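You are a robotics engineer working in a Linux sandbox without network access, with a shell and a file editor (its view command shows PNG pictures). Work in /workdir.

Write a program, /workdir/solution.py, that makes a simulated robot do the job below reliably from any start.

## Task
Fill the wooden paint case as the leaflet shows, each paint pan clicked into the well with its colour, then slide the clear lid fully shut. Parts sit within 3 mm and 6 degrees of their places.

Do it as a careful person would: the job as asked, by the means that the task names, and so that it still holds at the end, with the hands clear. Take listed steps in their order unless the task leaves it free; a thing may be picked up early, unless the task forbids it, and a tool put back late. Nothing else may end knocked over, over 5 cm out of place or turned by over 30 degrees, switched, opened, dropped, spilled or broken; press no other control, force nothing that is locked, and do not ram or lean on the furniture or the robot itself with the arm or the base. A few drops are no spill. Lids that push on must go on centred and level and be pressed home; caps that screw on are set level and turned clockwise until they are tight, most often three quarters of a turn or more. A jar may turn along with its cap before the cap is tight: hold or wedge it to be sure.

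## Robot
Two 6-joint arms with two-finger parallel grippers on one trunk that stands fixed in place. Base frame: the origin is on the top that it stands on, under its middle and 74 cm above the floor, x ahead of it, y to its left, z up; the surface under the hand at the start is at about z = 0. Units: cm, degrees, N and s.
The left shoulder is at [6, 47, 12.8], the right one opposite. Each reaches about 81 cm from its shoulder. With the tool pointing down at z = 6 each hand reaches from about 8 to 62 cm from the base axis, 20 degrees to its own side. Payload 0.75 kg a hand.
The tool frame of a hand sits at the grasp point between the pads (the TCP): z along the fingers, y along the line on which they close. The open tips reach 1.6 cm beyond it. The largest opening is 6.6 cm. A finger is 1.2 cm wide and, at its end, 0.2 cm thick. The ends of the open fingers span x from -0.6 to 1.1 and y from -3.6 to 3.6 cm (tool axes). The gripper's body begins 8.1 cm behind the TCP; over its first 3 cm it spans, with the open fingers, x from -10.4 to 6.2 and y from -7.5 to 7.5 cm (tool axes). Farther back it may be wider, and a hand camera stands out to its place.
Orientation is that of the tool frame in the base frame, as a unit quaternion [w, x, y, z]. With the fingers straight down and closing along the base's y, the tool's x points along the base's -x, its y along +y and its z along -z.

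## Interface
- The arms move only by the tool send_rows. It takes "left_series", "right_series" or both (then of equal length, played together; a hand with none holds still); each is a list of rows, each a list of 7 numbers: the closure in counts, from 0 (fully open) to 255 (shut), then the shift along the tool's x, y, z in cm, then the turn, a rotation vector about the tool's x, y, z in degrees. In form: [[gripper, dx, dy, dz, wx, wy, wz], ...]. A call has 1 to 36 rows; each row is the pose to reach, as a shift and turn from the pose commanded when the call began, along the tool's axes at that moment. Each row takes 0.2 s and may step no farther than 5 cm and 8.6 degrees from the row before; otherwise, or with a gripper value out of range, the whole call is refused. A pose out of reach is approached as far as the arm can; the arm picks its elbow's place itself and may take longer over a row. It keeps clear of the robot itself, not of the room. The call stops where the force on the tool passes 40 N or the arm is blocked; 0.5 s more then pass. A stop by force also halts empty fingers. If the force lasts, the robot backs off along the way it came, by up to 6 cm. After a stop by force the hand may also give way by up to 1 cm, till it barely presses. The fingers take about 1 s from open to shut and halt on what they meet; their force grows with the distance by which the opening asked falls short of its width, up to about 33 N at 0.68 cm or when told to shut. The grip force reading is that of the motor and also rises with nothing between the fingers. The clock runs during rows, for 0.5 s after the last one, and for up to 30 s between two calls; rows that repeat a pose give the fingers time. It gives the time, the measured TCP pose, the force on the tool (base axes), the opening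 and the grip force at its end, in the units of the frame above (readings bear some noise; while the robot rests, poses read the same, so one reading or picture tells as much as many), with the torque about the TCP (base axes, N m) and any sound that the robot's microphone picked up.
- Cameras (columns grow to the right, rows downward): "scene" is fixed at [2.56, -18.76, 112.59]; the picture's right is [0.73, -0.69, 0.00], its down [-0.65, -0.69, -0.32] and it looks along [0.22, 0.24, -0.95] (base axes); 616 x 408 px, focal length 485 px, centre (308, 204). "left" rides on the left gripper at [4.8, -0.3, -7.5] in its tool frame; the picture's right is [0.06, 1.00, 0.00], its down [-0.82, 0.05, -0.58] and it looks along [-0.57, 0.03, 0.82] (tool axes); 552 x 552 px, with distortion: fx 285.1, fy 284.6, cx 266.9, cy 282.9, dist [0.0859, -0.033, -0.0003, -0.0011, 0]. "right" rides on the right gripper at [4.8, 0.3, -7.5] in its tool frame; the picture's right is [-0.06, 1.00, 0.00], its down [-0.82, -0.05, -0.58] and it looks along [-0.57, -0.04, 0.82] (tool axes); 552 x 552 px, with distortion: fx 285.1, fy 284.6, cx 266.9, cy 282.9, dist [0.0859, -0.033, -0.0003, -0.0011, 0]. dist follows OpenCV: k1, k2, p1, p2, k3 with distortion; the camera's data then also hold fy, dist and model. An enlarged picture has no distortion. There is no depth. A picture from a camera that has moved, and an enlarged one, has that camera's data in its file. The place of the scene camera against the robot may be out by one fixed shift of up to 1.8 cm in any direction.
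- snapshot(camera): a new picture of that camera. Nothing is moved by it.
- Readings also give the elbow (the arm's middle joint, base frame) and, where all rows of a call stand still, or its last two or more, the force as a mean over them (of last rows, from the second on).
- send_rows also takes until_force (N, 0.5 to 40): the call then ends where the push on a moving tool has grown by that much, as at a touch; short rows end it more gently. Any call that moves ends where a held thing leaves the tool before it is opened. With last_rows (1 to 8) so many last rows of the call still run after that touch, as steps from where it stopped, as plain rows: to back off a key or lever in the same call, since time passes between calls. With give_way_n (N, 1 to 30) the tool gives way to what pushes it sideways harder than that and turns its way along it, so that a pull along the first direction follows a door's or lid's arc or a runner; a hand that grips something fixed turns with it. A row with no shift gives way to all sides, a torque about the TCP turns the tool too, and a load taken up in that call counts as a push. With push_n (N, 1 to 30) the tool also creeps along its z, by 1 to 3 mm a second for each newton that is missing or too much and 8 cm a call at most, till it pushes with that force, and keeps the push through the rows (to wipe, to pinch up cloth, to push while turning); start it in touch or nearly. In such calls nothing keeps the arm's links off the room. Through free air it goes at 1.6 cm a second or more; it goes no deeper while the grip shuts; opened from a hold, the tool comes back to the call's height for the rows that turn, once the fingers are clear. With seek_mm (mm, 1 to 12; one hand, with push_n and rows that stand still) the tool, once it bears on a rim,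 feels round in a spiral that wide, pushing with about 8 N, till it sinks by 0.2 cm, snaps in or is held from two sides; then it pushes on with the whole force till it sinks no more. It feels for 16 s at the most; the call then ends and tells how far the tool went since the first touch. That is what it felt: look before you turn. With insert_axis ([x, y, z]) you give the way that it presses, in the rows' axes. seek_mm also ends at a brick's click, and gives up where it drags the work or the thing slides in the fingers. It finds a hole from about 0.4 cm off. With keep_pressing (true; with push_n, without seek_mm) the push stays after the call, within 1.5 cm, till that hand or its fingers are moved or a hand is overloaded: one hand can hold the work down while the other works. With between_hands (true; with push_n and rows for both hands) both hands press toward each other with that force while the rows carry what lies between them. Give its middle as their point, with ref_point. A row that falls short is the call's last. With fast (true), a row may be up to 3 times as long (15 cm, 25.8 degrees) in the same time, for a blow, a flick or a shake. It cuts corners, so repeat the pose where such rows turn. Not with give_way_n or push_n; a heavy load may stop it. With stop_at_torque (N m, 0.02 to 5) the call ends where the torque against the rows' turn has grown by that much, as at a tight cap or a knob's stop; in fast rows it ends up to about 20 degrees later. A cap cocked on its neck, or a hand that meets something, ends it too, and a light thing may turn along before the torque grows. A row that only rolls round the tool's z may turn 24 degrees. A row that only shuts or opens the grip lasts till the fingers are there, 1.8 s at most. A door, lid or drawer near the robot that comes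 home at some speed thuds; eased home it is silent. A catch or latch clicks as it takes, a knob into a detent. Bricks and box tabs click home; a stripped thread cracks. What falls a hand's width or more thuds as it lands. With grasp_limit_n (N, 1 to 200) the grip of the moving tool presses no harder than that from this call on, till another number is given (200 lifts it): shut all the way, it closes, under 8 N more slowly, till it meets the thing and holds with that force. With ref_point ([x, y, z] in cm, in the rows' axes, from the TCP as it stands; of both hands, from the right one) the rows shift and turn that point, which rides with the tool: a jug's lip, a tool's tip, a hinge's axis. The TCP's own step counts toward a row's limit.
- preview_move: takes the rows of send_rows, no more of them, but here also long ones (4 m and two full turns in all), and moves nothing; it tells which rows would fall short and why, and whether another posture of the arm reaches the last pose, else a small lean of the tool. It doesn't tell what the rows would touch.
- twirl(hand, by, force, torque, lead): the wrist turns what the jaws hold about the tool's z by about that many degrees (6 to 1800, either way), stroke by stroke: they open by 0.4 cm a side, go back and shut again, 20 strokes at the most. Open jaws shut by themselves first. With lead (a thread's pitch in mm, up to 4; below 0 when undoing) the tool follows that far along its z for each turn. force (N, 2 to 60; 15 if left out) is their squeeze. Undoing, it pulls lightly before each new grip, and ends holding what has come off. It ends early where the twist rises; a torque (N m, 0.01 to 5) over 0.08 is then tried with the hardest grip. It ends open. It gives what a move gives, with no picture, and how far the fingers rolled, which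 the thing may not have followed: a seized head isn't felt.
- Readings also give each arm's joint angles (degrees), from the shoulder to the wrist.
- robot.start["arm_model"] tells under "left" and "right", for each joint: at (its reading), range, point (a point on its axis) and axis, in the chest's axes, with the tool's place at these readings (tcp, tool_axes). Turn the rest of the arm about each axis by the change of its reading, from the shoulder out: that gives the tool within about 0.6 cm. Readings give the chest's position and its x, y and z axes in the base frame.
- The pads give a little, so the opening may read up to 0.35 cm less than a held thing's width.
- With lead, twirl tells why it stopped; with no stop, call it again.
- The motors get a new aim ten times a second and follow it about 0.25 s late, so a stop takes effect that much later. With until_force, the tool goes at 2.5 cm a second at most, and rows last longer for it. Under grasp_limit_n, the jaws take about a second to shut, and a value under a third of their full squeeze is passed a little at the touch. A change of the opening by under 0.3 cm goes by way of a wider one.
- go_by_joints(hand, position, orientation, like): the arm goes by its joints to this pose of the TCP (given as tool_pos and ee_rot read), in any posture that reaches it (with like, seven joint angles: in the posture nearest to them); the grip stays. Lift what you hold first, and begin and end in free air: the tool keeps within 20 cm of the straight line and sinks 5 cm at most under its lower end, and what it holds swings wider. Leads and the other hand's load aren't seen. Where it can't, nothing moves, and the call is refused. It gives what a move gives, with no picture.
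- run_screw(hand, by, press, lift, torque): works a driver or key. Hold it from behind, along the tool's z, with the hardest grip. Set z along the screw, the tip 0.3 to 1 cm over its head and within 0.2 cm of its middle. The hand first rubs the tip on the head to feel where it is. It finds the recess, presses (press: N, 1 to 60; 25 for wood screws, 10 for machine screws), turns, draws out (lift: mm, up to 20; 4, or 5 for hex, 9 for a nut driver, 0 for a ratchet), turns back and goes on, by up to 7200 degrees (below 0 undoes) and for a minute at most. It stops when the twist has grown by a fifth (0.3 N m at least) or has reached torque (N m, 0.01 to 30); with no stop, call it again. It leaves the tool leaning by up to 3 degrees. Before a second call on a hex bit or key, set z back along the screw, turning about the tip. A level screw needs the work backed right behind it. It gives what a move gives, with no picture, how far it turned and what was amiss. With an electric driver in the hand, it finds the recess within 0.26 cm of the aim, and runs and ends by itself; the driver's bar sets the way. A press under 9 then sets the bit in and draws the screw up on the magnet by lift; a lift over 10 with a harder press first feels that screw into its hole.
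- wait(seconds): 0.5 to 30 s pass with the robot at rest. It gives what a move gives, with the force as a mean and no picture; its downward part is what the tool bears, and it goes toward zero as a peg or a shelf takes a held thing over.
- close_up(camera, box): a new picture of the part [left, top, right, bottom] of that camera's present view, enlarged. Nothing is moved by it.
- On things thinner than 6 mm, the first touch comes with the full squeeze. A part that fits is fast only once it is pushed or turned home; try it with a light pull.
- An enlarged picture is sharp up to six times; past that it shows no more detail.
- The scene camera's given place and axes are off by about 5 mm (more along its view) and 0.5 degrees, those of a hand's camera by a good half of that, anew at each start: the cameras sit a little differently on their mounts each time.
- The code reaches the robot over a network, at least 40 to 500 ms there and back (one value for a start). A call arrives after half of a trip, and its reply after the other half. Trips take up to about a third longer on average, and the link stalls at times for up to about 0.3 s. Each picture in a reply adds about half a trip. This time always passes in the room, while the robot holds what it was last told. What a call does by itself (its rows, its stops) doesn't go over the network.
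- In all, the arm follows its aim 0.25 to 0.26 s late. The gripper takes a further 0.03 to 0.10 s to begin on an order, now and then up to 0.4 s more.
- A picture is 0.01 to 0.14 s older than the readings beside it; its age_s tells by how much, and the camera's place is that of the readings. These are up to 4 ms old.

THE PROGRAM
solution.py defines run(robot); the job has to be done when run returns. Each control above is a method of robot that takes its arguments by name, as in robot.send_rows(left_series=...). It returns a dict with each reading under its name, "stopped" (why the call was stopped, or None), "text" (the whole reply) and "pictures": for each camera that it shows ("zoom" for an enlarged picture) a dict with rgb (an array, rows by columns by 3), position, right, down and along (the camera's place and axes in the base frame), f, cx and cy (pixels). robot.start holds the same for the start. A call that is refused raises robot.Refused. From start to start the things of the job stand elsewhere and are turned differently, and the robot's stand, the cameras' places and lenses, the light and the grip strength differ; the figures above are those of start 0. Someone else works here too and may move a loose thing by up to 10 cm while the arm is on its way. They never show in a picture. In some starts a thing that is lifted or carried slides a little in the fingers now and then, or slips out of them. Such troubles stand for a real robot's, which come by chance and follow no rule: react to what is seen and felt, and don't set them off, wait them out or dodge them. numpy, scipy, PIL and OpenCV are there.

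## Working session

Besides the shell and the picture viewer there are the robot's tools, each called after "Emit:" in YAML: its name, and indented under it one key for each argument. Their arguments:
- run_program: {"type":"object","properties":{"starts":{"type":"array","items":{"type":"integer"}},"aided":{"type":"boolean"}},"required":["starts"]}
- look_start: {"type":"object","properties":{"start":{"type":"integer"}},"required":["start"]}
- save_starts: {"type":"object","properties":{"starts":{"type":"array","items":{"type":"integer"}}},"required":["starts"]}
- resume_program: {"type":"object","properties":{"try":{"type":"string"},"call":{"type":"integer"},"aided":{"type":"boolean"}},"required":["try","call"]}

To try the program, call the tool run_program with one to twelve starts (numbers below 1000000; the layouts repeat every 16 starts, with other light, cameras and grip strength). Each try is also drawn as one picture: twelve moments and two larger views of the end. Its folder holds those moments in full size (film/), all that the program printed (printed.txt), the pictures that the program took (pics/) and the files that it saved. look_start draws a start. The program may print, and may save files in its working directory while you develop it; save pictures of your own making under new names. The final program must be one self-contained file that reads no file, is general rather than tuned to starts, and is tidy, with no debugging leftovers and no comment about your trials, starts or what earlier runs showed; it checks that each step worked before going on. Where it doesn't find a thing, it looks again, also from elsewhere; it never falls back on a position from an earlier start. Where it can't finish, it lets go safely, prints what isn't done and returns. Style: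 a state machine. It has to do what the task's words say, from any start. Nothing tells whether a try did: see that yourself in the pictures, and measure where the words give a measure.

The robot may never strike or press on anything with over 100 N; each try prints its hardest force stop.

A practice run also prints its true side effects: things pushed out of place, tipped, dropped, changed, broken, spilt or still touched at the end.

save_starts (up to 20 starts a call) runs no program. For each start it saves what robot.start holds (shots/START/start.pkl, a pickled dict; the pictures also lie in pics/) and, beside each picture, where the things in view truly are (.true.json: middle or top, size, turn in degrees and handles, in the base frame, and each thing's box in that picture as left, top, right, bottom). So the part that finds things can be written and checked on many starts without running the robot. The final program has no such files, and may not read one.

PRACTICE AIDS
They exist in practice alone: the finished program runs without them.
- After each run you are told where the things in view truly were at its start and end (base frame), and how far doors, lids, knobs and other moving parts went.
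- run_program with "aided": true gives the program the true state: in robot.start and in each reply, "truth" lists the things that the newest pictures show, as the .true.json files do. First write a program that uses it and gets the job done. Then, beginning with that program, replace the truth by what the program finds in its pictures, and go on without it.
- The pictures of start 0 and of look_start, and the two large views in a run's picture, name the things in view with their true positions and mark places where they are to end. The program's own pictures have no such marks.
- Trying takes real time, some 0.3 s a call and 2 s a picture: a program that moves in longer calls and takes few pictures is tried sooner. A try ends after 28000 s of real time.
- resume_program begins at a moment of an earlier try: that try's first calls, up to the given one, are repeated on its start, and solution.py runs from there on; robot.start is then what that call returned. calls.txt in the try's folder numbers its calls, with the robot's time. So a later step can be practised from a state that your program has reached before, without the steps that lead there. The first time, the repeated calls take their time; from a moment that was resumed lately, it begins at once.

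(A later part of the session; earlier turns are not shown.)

```bash
cd /workdir; sed -n 1,330p src/60_job.py
```

```text
# ---------------------------------------------------------------------------------------------
# The job
# ---------------------------------------------------------------------------------------------

# Where the hands look from: distance and bearing (toward the middle) from the shoulder, height,
# pitch and roll.
OVERVIEW = [(40, 50, 30, 8, 0), (40, 18, 30, 5, 0), (22, 25, 25, 0, 0), (22, 75, 25, 0, 0), (36, 82, 28, 0, 0)]
FURTHER_VIEWS = [(r, bearing, z, pitch, roll) for r, z, pitch, roll in
                 ((34, 22, 0, 90), (46, 20, 12, 0), (34, 22, 0, -90), (24, 16, -10, 0))
                 for bearing in (95, 65, 35, 5) if r < 40 or bearing < 90]
# Views of the case for the calibration: distance short of it, height, pitch and roll.
CASE_VIEWS = [(0, 13, 0, -140), (0, 13, 0, -65), (2, 11, 25, 0), (0, 11, 0, 0), (0, 13, 0, 70),
              (0, 15, 0, 140), (8, 19, 0, 0)]
IN_HAND = [0.3, 0.3, 0.2, 3, 3, 3]
# Where a part is aimed, from the middle of its place, each time that it has stopped on the rim.
ASIDES = [(0, 0), (0, 0), (0.1, 0), (-0.1, 0), (0, 0.1), (0, -0.1), (0, 0)]
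MOST_TROUBLES, MOST_DETOURS, MOST_STEPS = 8, 6, 500


class Job:
    """The state machine.  Each state is a method that gives the next state."""

    def __init__(self, robot):
        self.robot = robot
        self.arms = [Arm(robot, side) for side in ("left", "right")]
        self.scene = Scene(self.arms)
        self.views = []
        self.troubles, self.detours = Counter(), Counter()
        self.unpressed, self.unchecked = set(), set()
        self.name = "case"    # what is being worked on
        self.arm = None       # the working arm
        self.plan = None
        self.hold = None      # pose of the held part in the tool frame
        self.seat = None      # the pose in the case that the part is being brought to
        self.goal = None      # the same in the base frame

    def run(self, state):
        for step in itertools.count():
            log('STATE', state.__name__, self.name); checkpoint(self, state.__name__)  #dev
            try:
                state = state()
            except (Trouble, self.robot.Refused) as trouble:
                print(f"Trouble: {trouble}.")
                self.troubles[self.name] += 1
                if isinstance(trouble, Missing):
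                    self.scene.loose.pop(self.name, None)
                state = self.recover if self.troubles[self.name] <= MOST_TROUBLES else self.give_up
            if state is None:
                return
            if step == MOST_STEPS:
                state = self.give_up

    # Moving and looking

    def travel(self, arm, goal, without=()):
        """Go to a pose by a clear way, with the part in hand if there is one."""
        hand, hold = hand_points(arm.width), self.hold if arm is self.arm else None
        if hold is not None:
            hand = np.r_[hand, load_points(PARTS[self.name].solids, hold)]
        path = self.scene.route(arm, goal, hand, self.scene.obstacles(arm, without), hold)
        if not arm.follow(path, 3.4 if hold is None else 2.4):
            raise Trouble(f"the {arm.side} arm was stopped on its way")

    def withdraw(self, arm):
        """Let go, take the fingers straight up and only then open them wide."""
        if arm.closure == 255:
            arm.grip(min(arm.width + 0.7, WIDEST))
        arm.lift(8 - apply(arm.tool, TIPS)[:, 2].min())
        if arm.closure:
            arm.grip(WIDEST)

    def use(self, arm):
        """Make this the working arm, with the other one out of its way."""
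        if self.arm not in (None, arm):
            self.park(self.arm)
        self.arm = arm

    def park(self, arm):
        self.travel(arm, tool_down(arm.shoulder * (1, 1, 0) + (22, 0, 24)))

    def look_from(self, arm, radius, bearing, height, pitch, roll):
        """A view from a place given by distance and bearing from the shoulder, if the arm gets there."""
        heading = -arm.sign * bearing
        place = arm.shoulder * (1, 1, 0) + turn(z=heading) @ (radius, 0, height)
        self.use(arm)
        try:
            self.travel(arm, tool_down(place, heading, pitch) @ flat(0, 0, roll))
        except Trouble:
            log('no view', arm.side, radius, bearing, height, pitch, roll)  #dev
            return None
        return arm.look()

    def views_of(self, place, arms):
        """Views of a place, first from near by and then of the whole table."""
        arms = sorted(arms, key=lambda arm: norm(place - arm.shoulder) - 12 * (arm is self.arm))
        for arm in arms:
            distance, bearing = norm((place - arm.shoulder)[:2]), -arm.sign * arm.heading(place)
            for height, roll in ((17, 0), (13, 90), (13, -90)) if distance < 70 else ():
                radius = np.clip(distance - 2, 20, 55)
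                yield self.look_from(arm, radius, bearing, height, max(0, 1.6 * (radius - 47)), roll)
        for places in (OVERVIEW, FURTHER_VIEWS):
            for arm in arms:
                for place in places:
                    yield self.look_from(arm, *place)

    def held_solids(self, view):
        solids = [] if self.hold is None else PARTS[self.name].solids
        return [solid.at(view.tool @ self.hold) for solid in solids]

    def see_case(self, view):
        """The case as this view shows it, or None.  Keeps the scene up to date."""
        fit = spot_case(view, self.scene.filled, self.scene.case, covers=self.held_solids(view))
        log('case', fit and (untwist(inv(self.scene.case) @ fit.pose), round(fit.score, 2), fit.count))  #dev
        if fit:
            self.scene.case = levelled(fit.pose)
        return fit and fit.pose

    def aim_at_seat(self, view):
        """Set the goal from this view of the case.  Tells whether the case is where it was."""
        expected, case = self.scene.case, self.see_case(view)
        if case is not None:
            self.goal = case @ self.seat
        return case is not None and shifted(case, expected) < 1.0

    def see_held(self, view):
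        """Measure how the part sits in the fingers, where it may have slid or swung."""
        if not self.holds_something():
            raise Trouble(f"the {self.name} has slipped out of the fingers")
        pads, fits = view.tool @ pose(PAD), []
        for swing in (0, 12, -12, 24, -24):
            guess = pads @ pose(R=turn(y=swing)) @ pose(-PAD) @ self.hold
            fits.append(view.fit(PARTS[self.name].edges, guess, IN_HAND, 12, frame=pads))
            if fits[-1].score > 0.75:
                break
        fit = max(fits, key=lambda fit: fit.score)
        log('held', untwist(inv(pads) @ fit.pose @ inv(self.hold) @ pose(PAD)), round(fit.score, 2), fit.count, len(fits))  #dev
        if fit.score < 0.55:
            raise Trouble(f"the {self.name} is not in the fingers as it was")
        self.hold = inv(view.tool) @ fit.pose

    def holds_something(self):
        return self.arm.closure == 255 and self.arm.width > 0.1

    # Getting to know the arms and the table

    def wake(self):
        for arm in self.arms:
            arm.sync()
            arm.grip(WIDEST)
        for arm in self.arms:
            self.park(arm)
            arm.balance = white_balance(self.robot.snapshot(camera=arm.side)["pictures"][arm.side]["rgb"])
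        return self.find_case

    def find_case(self):
        for place in OVERVIEW + FURTHER_VIEWS:
            for arm in self.arms:
                view = self.look_from(arm, *place)
                fit = view and spot_case(view, (), loose=True)
                if fit:
                    self.scene.case = levelled(fit.pose)
                    return self.calibrate
        raise Trouble("the case is not to be seen")

    def calibrate(self):
        sightings, self.views = [], []
        for arm in sorted(self.arms, key=lambda arm: arm is not self.arm):
            out = self.scene.case[:3, 3] - arm.shoulder
            distance, bearing = norm(out[:2]), -arm.sign * arm.heading(self.scene.case[:3, 3])
            views = []
            for short, height, pitch, roll in CASE_VIEWS:
                radius = min(distance - short, 60)
                lean = max(pitch, 1.6 * (radius - 50) + height - 12, 2 * (distance - radius - 10))
                views.append(self.look_from(arm, radius, bearing, height, min(lean, 35), roll))
            views += [self.look_from(arm, *place) for place in OVERVIEW]
            for view in filter(None, views):
                fit = spot_case(view, (), loose=True)
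                if fit:
                    sightings.append(sighting(view, fit, view.q, [0.015] * 3 + [0.08] * 3))
                self.views.append(view)
            for view in self.views[-2:]:
                sightings += finger_sighting(view)
        case, agreed = calibrate(self.arms, sightings, self.scene.case)
        for arm in self.arms:
            votes = [vote for vote, seen in zip(agreed, sightings) if seen.arm is arm]
            if sum(votes) < max(6, 0.75 * len(votes)):
                raise Trouble("the views of the case do not agree")
        self.scene.case = case
        log('case', untwist(self.scene.case), *(arm.cal for arm in self.arms))  #dev
        return self.survey

    def survey(self):
        scene = self.scene
        for view in self.views:
            view.place()
        leaflet = spot_leaflet(self.views)
        if leaflet is not None:
            scene.fixtures.append(LEAFLET.at(leaflet))
        carton = spot_carton(self.views, scene.covers())
        if carton is not None:
            scene.fixtures.append(CARTON.at(carton).grown(0.7))
        log('leaflet', leaflet is not None and untwist(leaflet), 'carton', carton is not None and untwist(carton))  #dev
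        high = [view for view in self.views if view.eye[2] > 25]
        for name in PARTS:
            fits = []
            for fit in filter(None, (spot(view, name, scene.covers()) for view in high)):
                fits.append(fit)
                if fit.count > 150 and fit.score > 0.93:
                    break
            if fits:
                scene.loose[name] = levelled(max(fits, key=lambda fit: fit.count * fit.score ** 4).pose)
            log(name, len(fits), fits and untwist(scene.loose[name])[[0, 1, 5]])  #dev
        self.views = []
        return self.choose

    # Fetching a part

    def choose(self):
        scene = self.scene
        for arm in self.arms:
            if arm.has_heard("pop"):
                self.unpressed = scene.filled & set(WELLS)
            arm.heard.clear()
        if self.unpressed and "lid" not in scene.filled:
            self.name = min(self.unpressed)
            return self.revisit
        if self.unchecked:
            return self.inspect
        todo = [name for name in PARTS if name not in scene.filled]
        if not todo:
            return self.finish
        self.name = todo[0]
        return self.approach if self.name in scene.loose else self.search

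    def search(self):
        scene, name = self.scene, self.name
        for view in filter(None, self.views_of(self.arm.tool[:3, 3], self.arms)):
            case, place = self.see_case(view), locate(view, name, scene)
            if place is None:
                continue
            log('found', untwist(place)); tr(self, name, False)  #dev
            if case is not None and apart(place, case @ PARTS[name].seat) < 0.3 and seated(view, case, name):
                self.put_in()
            else:
                scene.loose[name] = place
            return self.choose
        raise Trouble(f"the {name} is not to be seen")

    def approach(self):
        name = self.name
        self.plan = plan = self.scene.next_move(name, self.detours[name] < MOST_DETOURS)
        if plan is None:
            raise Missing(f"no hand can take the {name} to its place")
        log('plan', plan.thing, plan.arm.side, round(plan.cost, 2), untwist(plan.source @ inv(plan.hold))[:3], 'pitch', plan.pitch, 'width', plan.width, plan.opening, 'spot', plan.spot is not None and untwist(plan.spot))  #dev
        self.detours[name] += plan.spot is not None
        self.hover()
        return self.take_case if plan.thing == "case" else self.grasp

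    def hover(self):
        """Bring the opened fingers over what the plan has them take."""
        plan = self.plan
        self.use(plan.arm)
        plan.arm.closure = closure_for(plan.opening)
        self.travel(plan.arm, raised(plan.source @ inv(plan.hold), HOVER))

    def close_on(self, goal, what):
        """Come down to the goal and shut the fingers."""
        arm, width = self.arm, self.plan.width
        arm.glide(raised(goal, 2.0), 1.5)
        arm.settle(raised(goal, 2.0), PAD, (0.2, 0.2, 0.6, 2, 2, 2))
        arm.glide(raised(goal, 0.5), 0.7)
        if arm.lower(goal, PAD) > 0.35:
            raise Trouble(f"the fingers do not get down round the {what}")
        arm.grip(0)
        log('grasped', arm.miss(goal, PAD), arm.width)  #dev
        if not width - 0.45 < arm.width < width + 0.3 or not self.holds_something():
            raise Trouble(f"the fingers did not close on the {what}")

    def grasp(self):
        arm, name, plan = self.arm, self.name, self.plan
        askew = plan.source[2, 3] > 0
        covers = [] if name == "lid" else case_solids(self.scene.case)
        fit = arm.look().fit(PARTS[name].edges, plan.source, ASKEW if askew else LEVEL, 14, covers)
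        log('part', untwist(inv(plan.source) @ fit.pose), round(fit.score, 2), fit.count)  #dev
        if fit.score < 0.6:
            raise Missing(f"the {name} is no longer where it was seen")
        source = righted(name, fit.pose) if askew else levelled(fit.pose)
        goal = source @ inv(plan.hold)
        self.close_on(goal, name)
        self.hold = inv(arm.tool) @ source
        self.hold[1, 3] = plan.hold[1, 3]
        del self.scene.loose[name]
        if self.in_grooves():
            return self.shut_lid
        if not arm.lift(max(1.5, CASE_TOP + 1 - source[2, 3])):
            raise Trouble(f"the {name} was not lifted")
        if plan.spot is not None:
            return self.set_down
        return self.carry_lid if name == "lid" else self.carry

    def bring_over(self, target, height):
        """Carry the held part to above the target, turned as suits the arm.  Gives that turn of it."""
        arm, scene = self.arm, self.scene
        places = [target @ spin for spin in spins_of(self.name)]
        cost, place = scene.best_stance(arm, self.hold, places, self.plan.width + 0.5,
                                        scene.obstacles(arm, [self.name]))
        if cost == math.inf:
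            raise Trouble(f"the {self.name} cannot be put in its place as it is held")
        self.travel(arm, raised(place @ inv(self.hold), height))
        return inv(target) @ place

    def release(self):
        self.hold = None
        self.arm.grip(self.plan.width + 0.7, self.arm.aim)

    def set_down(self):
        arm = self.arm
        place = self.plan.spot @ self.bring_over(self.plan.spot, HOVER)
        with suppress(Trouble):
            self.see_held(arm.look())
        goal = place @ inv(self.hold)
        arm.glide(raised(goal, 0.8), 1.0)
        arm.lower(raised(goal, -0.15), self.hold[:3, 3], 3.0)
        self.scene.loose[self.name] = levelled(arm.tool @ self.hold)
        self.release()
        self.withdraw(arm)
        tr(self, self.name)  #dev
        return self.choose
```

```bash
cd /workdir; sed -n 331,610p src/60_job.py; cat dev/build.sh dev/spy.py dev/go.py dev/off.py dev/ed.py dev/sh.sh
```

```text
    # Moving the case, where it does not suit a part as it stands

    def take_case(self):
        scene, plan = self.scene, self.plan
        if self.see_case(self.arm.look()) is None or shifted(scene.case, plan.source) > 1.5:
            return self.regain_case
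        self.close_on(scene.case @ inv(plan.hold), "wall of the case")
        return self.drag_case

    def drag_case(self):
        arm, plan = self.arm, self.plan
        path = [arm.joints(T) for T in tow_path(plan.source, plan.spot, plan.hold)[1:]]
        if not arm.follow(path, 0.6):
            raise Trouble("the case does not slide")
        self.scene.case = plan.spot
        tr(self, 'lid')  #dev
        self.release()
        self.withdraw(arm)
        return self.regain_case

    def regain_case(self):
        arms = self.arms if self.hold is None else [self.arm]
        for view in filter(None, self.views_of(self.scene.case[:3, 3], arms)):
            if self.see_case(view) is not None:
                return self.choose if self.hold is None else self.carry_lid if self.name == "lid" else self.carry
        raise Trouble("the case is not to be seen")

    # Putting a part in the case

    def carry(self):
        seat = PARTS[self.name].seat
        self.seat = seat @ self.bring_over(self.scene.case @ seat, 4.3)
        view = self.arm.look()
        self.see_held(view)
        return self.insert if self.aim_at_seat(view) else self.regain_case

    def insert(self):
        """Lower the part into its place.  Where it stops on the rim, lift it and try a little aside."""
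        arm, name = self.arm, self.name
        for attempt, aside in enumerate(ASIDES):
            arm.glide(raised(self.goal @ inv(self.hold), 1.4), 1.2)
            view, expected = arm.look(), self.goal
            self.see_held(view)
            self.aim_at_seat(view)
            if apart(self.goal, expected) > 1:
                raise Trouble("the case has moved")
            goal, point = self.goal @ flat(*aside) @ inv(self.hold), self.hold[:3, 3]
            goal = raised(goal, max(0, TRAY_TOP - apply(self.seat @ inv(self.hold), TIPS)[:, 2].min()))
            arm.settle(raised(goal, 1.2), point, (0.25, 0.25, 0.35, 1.5, 1.5, 1.5))
            arm.lower(raised(goal, 0.9), point)
            arm.plunge(raised(goal, TRAY_TOP - WELL_FLOOR), point, 0.3)
            left = arm.lower(goal, point)
            log('left', attempt, left, arm.miss(goal, point))  #dev
            if left < (0.3 if name in WELLS else min(0.18 + 0.02 * attempt, 0.3)) and self.holds_something():
                self.release()
                self.put_in()
                return self.press if name in WELLS else self.check
        raise Trouble(f"the {name} does not go down into its place")

    def put_in(self):
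        """Note that the part is in its place, and what is still to be done about that."""
        self.scene.filled.add(self.name)
        self.unchecked.add(self.name)
        self.unpressed |= {self.name} & set(WELLS)

    def revisit(self):
        """Go back to a pan that may not be clicked in."""
        scene = self.scene
        self.plan = scene.plan(self.name, scene.case @ PARTS[self.name].seat)
        if self.plan is None:
            raise Trouble(f"no hand can press the {self.name} home")
        self.seat = inv(scene.case) @ self.plan.source
        self.hover()
        return self.press if self.aim_at_seat(self.arm.look()) else self.regain_case

    def press(self):
        """Push a pan home with the fingertips, harder and harder till it has clicked."""
        arm = self.arm
        goal = self.goal @ inv(self.plan.hold)
        goal = raised(goal, self.goal[2, 3] + PAINT_LEVEL - apply(goal, (0.35, 0, FINGERTIP))[2])
        arm.glide(raised(goal, 1.2), 1.2)
        arm.grip(0.4)
        arm.glide(raised(goal, 0.2), 0.5)
        for force in (6, 10, 15, 20):
            arm.drive([arm.bear((0, 0, -force), PAD)] * 2)
            log('pressed', arm.miss(goal, PAD), arm.load(), arm.heard)  #dev
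            if force >= 10 and arm.has_heard("snap"):
                break
        arm.glide(raised(goal, 1.0), 1.0)
        self.unpressed.discard(self.name)
        return self.check

    def check(self):
        """A look at the part from where the hand is.  Before the lid goes on, all are checked anew."""
        self.withdraw(self.arm)
        view = self.arm.look()
        case = self.see_case(view)
        tr(self, self.name)  #dev
        if case is not None and seated(view, case, self.name):
            self.unchecked.discard(self.name)
        if len(self.scene.filled) == len(PARTS) - 1:
            self.unchecked = set(self.scene.filled)
        return self.choose

    def inspect(self):
        """Look at the whole case from above, with the other hand too if a part seems astray."""
        scene, seen = self.scene, False
        points = apply(scene.case, corners((-10, -3, 3, 10), (-7, 0, 7), (TRAY_TOP,)))
        for arm in (self.arm, self.helper):
            self.use(arm)
            goal = scene.viewpoint(arm, points)
            if goal is None:
                continue
            self.travel(arm, goal)
            view = arm.look()
            case = self.see_case(view)
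            if case is not None:
                seen = True
                self.unchecked = {name for name in self.unchecked if not seated(view, case, name)}
            if not self.unchecked:
                return self.choose
        if not seen:
            return self.regain_case
        astray = [name for name in PARTS if name in self.unchecked]
        scene.filled -= self.unchecked
        self.unchecked, self.name = set(), astray[0]
        raise Missing(f"the {self.name} does not sit in its place")

    # The lid

    @property
    def helper(self):
        return next(arm for arm in self.arms if arm is not self.arm)

    def in_grooves(self):
        """Whether the hand has the lid, with its nose under the lips of the case."""
        if self.name != "lid" or self.hold is None:
            return False
        nose = apply(inv(self.scene.case) @ self.arm.tool @ self.hold, LID_NOSE)
        return nose[0] < LIPS_END and abs(nose[1]) < 1 and abs(nose[2] - GROOVE_FLOOR) < 0.5

    def watch(self):
        """Have the other hand look at the case and the lid.  Gives the lid's nose in the case's frame."""
        arm, view = self.arm, self.helper.look()
        covers = [HAND_BLOCK.at(arm.tool)]
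        case = spot_case(view, self.scene.filled, self.scene.case, covers=covers)
        lid = view.fit(lid_edges, arm.tool @ self.hold, [0.5, 0.5, 0.4, 1.5, 2.5, 1.5], 14, covers)
        log('watch case', case and (untwist(inv(self.scene.case) @ case.pose), round(case.score, 2), case.count), 'lid', untwist(inv(arm.tool @ self.hold) @ lid.pose), round(lid.score, 2), lid.count)  #dev
        if case is None or lid.score < 0.55 or not self.holds_something():
            raise Trouble("the case and the lid are not seen where they should be")
        self.scene.case = levelled(case.pose)
        against = inv(case.pose) @ lid.pose
        self.hold = inv(arm.tool) @ self.scene.case @ against
        log('   nose', apply(against, LID_NOSE), 'knob', apply(against, (10, 0, 0)), rotvec(against[:3, :3])); tr(self, 'lid')  #dev
        return apply(against, LID_NOSE)

    def lid_goal(self, depth, nose=0.0, tail=0.0):
        """The tool pose at which the lid is that far in, with its nose and tail that much too high."""
        slope = math.degrees((nose - tail) / 21)
        lid = LID_ENTRY @ pose(LID_NOSE + (-depth, 0, nose), turn(y=slope)) @ pose(-LID_NOSE)
        return self.scene.case @ lid @ inv(self.hold)

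    def carry_lid(self):
        arm, helper, scene = self.arm, self.helper, self.scene
        self.see_held(arm.look())
        if scene.run_in_cost(arm, self.hold) == math.inf:
            raise Trouble("the lid cannot be slid in as it is held")
        self.travel(arm, self.lid_goal(-1.5, 2.2, 2.2))
        self.see_held(arm.look())
        mouth = apply(scene.case, corners((4, 9, 14, 19), (-8, 0, 8), (GROOVE_FLOOR,)))
        keep_off = [solid.grown(2.0) for solid in arm.solids(arm.joints(self.lid_goal(7.5)))]
        goal = scene.viewpoint(helper, mouth, keep_off)
        if goal is None:
            raise Trouble("the other hand cannot see the open end of the case")
        self.travel(helper, goal)
        return self.lay_lid

    def lay_lid(self):
        """Lay the lid's nose on the ledge in front of the grooves."""
        arm, expected = self.arm, self.scene.case
        self.watch()
        if shifted(self.scene.case, expected) > 1.5:
            self.park(self.helper)
            return self.carry_lid
        arm.glide(self.lid_goal(0, 0.9, 1.2), 1.0)
        for _ in range(3):
            self.watch()
            goal, nose = self.lid_goal(0, 0.8, 1.1), apply(self.hold, LID_NOSE)
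            if norm(arm.miss(goal, nose)[:2]) < 0.2:
                break
            arm.settle(goal, nose, (0.12, 0.12, 0.25, 1.0, 1.0, 0.7))
        for sink, gap in ((0.2, 0.12), (0.45, 0.12), (0.7, 0.25)):
            arm.glide(self.lid_goal(0, -sink, 0.3), 0.4)
            x, y, z = self.watch()
            if x < 11.4 and abs(y) < 0.35 and z < GROOVE_FLOOR + gap:
                return self.enter_lid
        raise Trouble("the lid's nose does not lie on the ledge")

    def enter_lid(self):
        for depth, sink in ((3.0, 0.1), (7.5, 0.0)):
            self.arm.glide(self.lid_goal(depth, -sink, sink), 0.5)
            if self.watch()[0] > LIPS_END + 3.3 - depth or not self.in_grooves():
                raise Trouble("the lid does not run in its grooves")
        return self.shut_lid

    def shut_lid(self):
        """Push the lid home with the fingers loose round its knob, so that it cannot jam."""
        arm = self.arm
        arm.grip(2.3)
        self.park(self.helper)
        near, home, back = (self.lid_goal(depth, 0.3, 0.3) for depth in (19.5, 22.5, 21.5))
        if (inv(self.scene.case) @ arm.tool @ self.hold)[0, 3] > 3:
            arm.glide(near, 1.0)
        arm.glide(home, 0.3)
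        tr(self, 'lid')  #dev
        arm.glide(back, 0.5)
        self.hold = None
        self.put_in()
        self.withdraw(arm)
        return self.choose

    # Troubles and endings

    def recover(self):
        """Get clear; then try again with the part as it is held, or begin afresh with it."""
        for arm in self.arms:
            arm.sync()
        if self.name == "case":
            return self.wake
        arm, scene = self.arm, self.scene
        if self.plan is not None:
            scene.failures[self.plan.thing, self.plan.arm.side, self.plan.pitch] += 1
        if self.hold is None or not self.holds_something():
            self.hold = self.plan = None
            self.withdraw(arm)
            return self.choose
        if self.in_grooves():
            arm.glide(self.lid_goal(-0.3, 0.1, 0.2), 0.6)
        arm.lift(max(0.5, CASE_TOP + 1.5 - (arm.tool @ self.hold)[2, 3]), 1.0)
        self.park(self.helper)
        if self.troubles[self.name] % 2 and self.plan.spot is None:
            return self.regain_case if self.name == "lid" else self.carry
        return self.put_aside

    def put_aside(self):
        scene, name = self.scene, self.name
        for spot in scene.free_spots(name, self.arm.tool @ self.hold):
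            if scene.placing_cost(name, self.arm, self.hold, self.plan.width, spot) < 2:
                self.plan = self.plan._replace(spot=spot)
                return self.set_down
        raise Trouble(f"there is no free spot for the {name}")

    def give_up(self):
        with suppress(Trouble, self.robot.Refused):
            if self.hold is not None and self.holds_something() and not self.in_grooves():
                self.put_aside()()
        return self.finish

    def finish(self):
        self.hold = None
        for arm in self.arms:
            with suppress(Trouble, self.robot.Refused):
                self.withdraw(arm)
                self.park(arm)
        todo = [name for name in PARTS if name not in self.scene.filled - self.unpressed - self.unchecked]
        print("Not in place: " + ", ".join(todo) + "." if todo else "The case is filled and its lid is shut.")
        return None


def run(robot):
    job = Job(robot)
    job.run(job.wake)
#!/bin/bash
# usage: build.sh [dev files...]  -> solution.py ; no args: final build (strips #dev lines)
cd /workdir
if [ $# -eq 0 ]; then cat src/*.py | grep -v '#dev$' > solution.py; else cat src/*.py "$@" > solution.py; fi
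python3 -c "import ast;ast.parse(open('solution.py').read())"


import pickle, time, traceback, os
np.set_printoptions(suppress=True,linewidth=220,precision=2)
NOW=[0,0]
_print=print
LOGF=[]
def _log(*a):
    if not LOGF: LOGF.append(open('log.txt','w'))
    _print(*a,file=LOGF[0],flush=True)
def log(*a): _log('%.0f/%d'%tuple(NOW),*a)
def print(*a,**k): _log(*a); _print(*a)
class Spy:
    def __init__(s,robot): s.r=robot; s.start=robot.start; s.Refused=robot.Refused; s.truth={}; s.note(robot.start); s.last=robot.start
    def note(s,r):
        for t in r.get('truth',[]) or []: s.truth[t['name']]=t
    def __getattr__(s,n):
        def f(**kw):
            r=getattr(s.r,n)(**kw); s.note(r); NOW[1]+=1
            if 'time_s' in r: NOW[0]=r['time_s']; s.last=r
            extra=[l[:200] for l in r['text'].split('\n') if l and not l.startswith(('time_s','left_','right_','chest','left joints allow','right joints allow','stops so far','taken')) and 'times; it has' not in l]
            if extra: log('   >>',extra)
            return r
        return f
SHOTS=[]; CHECK={}
_view_init=View.__init__
def _init(self,arm,picture):
    _view_init(self,arm,picture); SHOTS.append(dict(side=arm.side,q=arm.q.copy(),width=arm.width,picture={k:v for k,v in picture.items() if k!='rgb'},call=NOW[1],cal=arm.cal.copy(),balance=arm.balance,mount=arm.mount,shoulder=arm.shoulder))
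View.__init__=_init
def freeze(o,job):
    if isinstance(o,Arm): return ('@arm',o.side)
    if isinstance(o,Solid): return ('@solid',o.points,o.planes)
    if isinstance(o,View): return None
    if hasattr(o,'_fields'): return ('@nt',type(o).__name__,[freeze(x,job) for x in o])
    if isinstance(o,(list,tuple,set)): return type(o)(freeze(x,job) for x in o)
    if isinstance(o,dict): return {k:freeze(v,job) for k,v in o.items()}
    if isinstance(o,np.ndarray): return o.copy()
    if callable(o): return ('@state',o.__name__)
    return o
def thaw(o,job):
    if isinstance(o,tuple) and o and isinstance(o[0],str) and o[0].startswith('@'):
        if o[0]=='@arm': return job.arms[o[1]=='right']
        if o[0]=='@solid': return Solid(o[1],o[2])
        if o[0]=='@state': return getattr(job,o[1])
        return globals()[o[1]](*[thaw(x,job) for x in o[2]])
    if isinstance(o,(list,tuple,set)): return type(o)(thaw(x,job) for x in o)
    if isinstance(o,dict): return {k:thaw(v,job) for k,v in o.items()}
    return o
def checkpoint(job,state):
    pick=lambda o,skip: freeze({k:v for k,v in vars(o).items() if k not in skip},job)
    CHECK[NOW[1]]=dict(state=state,arms=[pick(a,('robot',)) for a in job.arms],scene=pick(job.scene,('arms',)),job=pick(job,('arms','scene','robot')))
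def restore(cls,robot,run,call):
    c=pickle.load(open(f'/workdir/runs/{run}/check.pkl','rb'))[call]; NOW[1]=call
    real=getattr(robot,'start',None); robot.start=pickle.load(open('/workdir/shots/4/start.pkl','rb'))
    job=cls(robot); robot.start=real
    for a,d in zip(job.arms,c['arms']): vars(a).update({k:v for k,v in thaw(d,job).items() if k!='last_view'})
    vars(job.scene).update(thaw(c['scene'],job)); vars(job).update(thaw(c['job'],job))
    return job,getattr(job,c['state'])
def dump(**kw):
    pickle.dump(dict(shots=SHOTS,**kw),open('log.pkl','wb')); pickle.dump(CHECK,open('check.pkl','wb'))
LONG=dict(palette='mixing palette',brush='paint brush',eraser='eraser',lid='clear sliding lid',case='wooden paint case',**{c:c+' paint pan' for c in PAINT})
def tr(job,name,shoot=True):
    r=job.arm.robot
    if not r.truth: return
    if shoot: r.snapshot(camera=job.arm.side)
    t=r.truth.get(LONG[name]); c=r.truth['wooden paint case']
    if t: log('   truth',name,apply(inv(flat(*c['centre'][:2],c['yaw'])),t['centre'])-(PARTS[name].seat[:3,3]*(1,1,0)),'yaw',wrap(t['yaw']-c['yaw'],PARTS[name].period),'tilt',t['tilt'],t['foot_top_z'],'case',c['centre'],c['yaw'],c['tilt'])
def main(robot,cls,resume=None):
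    robot=Spy(robot)
    if resume: job,state=restore(cls,robot,*resume)
    else: job=cls(robot); state=job.wake
    try: job.run(state)
    except Exception: print(traceback.format_exc())
    dump()
def run(robot): main(robot,Job)
exec(open('/workdir/dev/lib.py').read())
exec(open('/workdir/dev/spy.py').read())
def log(*a): pass
print=_print
class Dummy:
    start=None
    class Refused(Exception): pass
def offline(run,call): return restore(Job,Dummy(),run,call)
def edit(p,*pairs):
    p='/workdir/src/'+p if '/' not in p else p
    s=open(p).read()
    for a,b in zip(pairs[::2],pairs[1::2]):
        assert s.count(a)==1,(p,s.count(a),a); s=s.replace(a,b)
    open(p,'w').write(s)
show () 
{ 
    f=/workdir/runs/$1/log.txt; [ -f $f ] || f=/workdir/runs/$1/printed.txt
    awk -v a="$2" -v b="$3" '{split($1,t,"/"); if(t[2]!="") c=t[2]+0; if(c>=a&&c<=b) print}' $f | cut -c1-200
}
```

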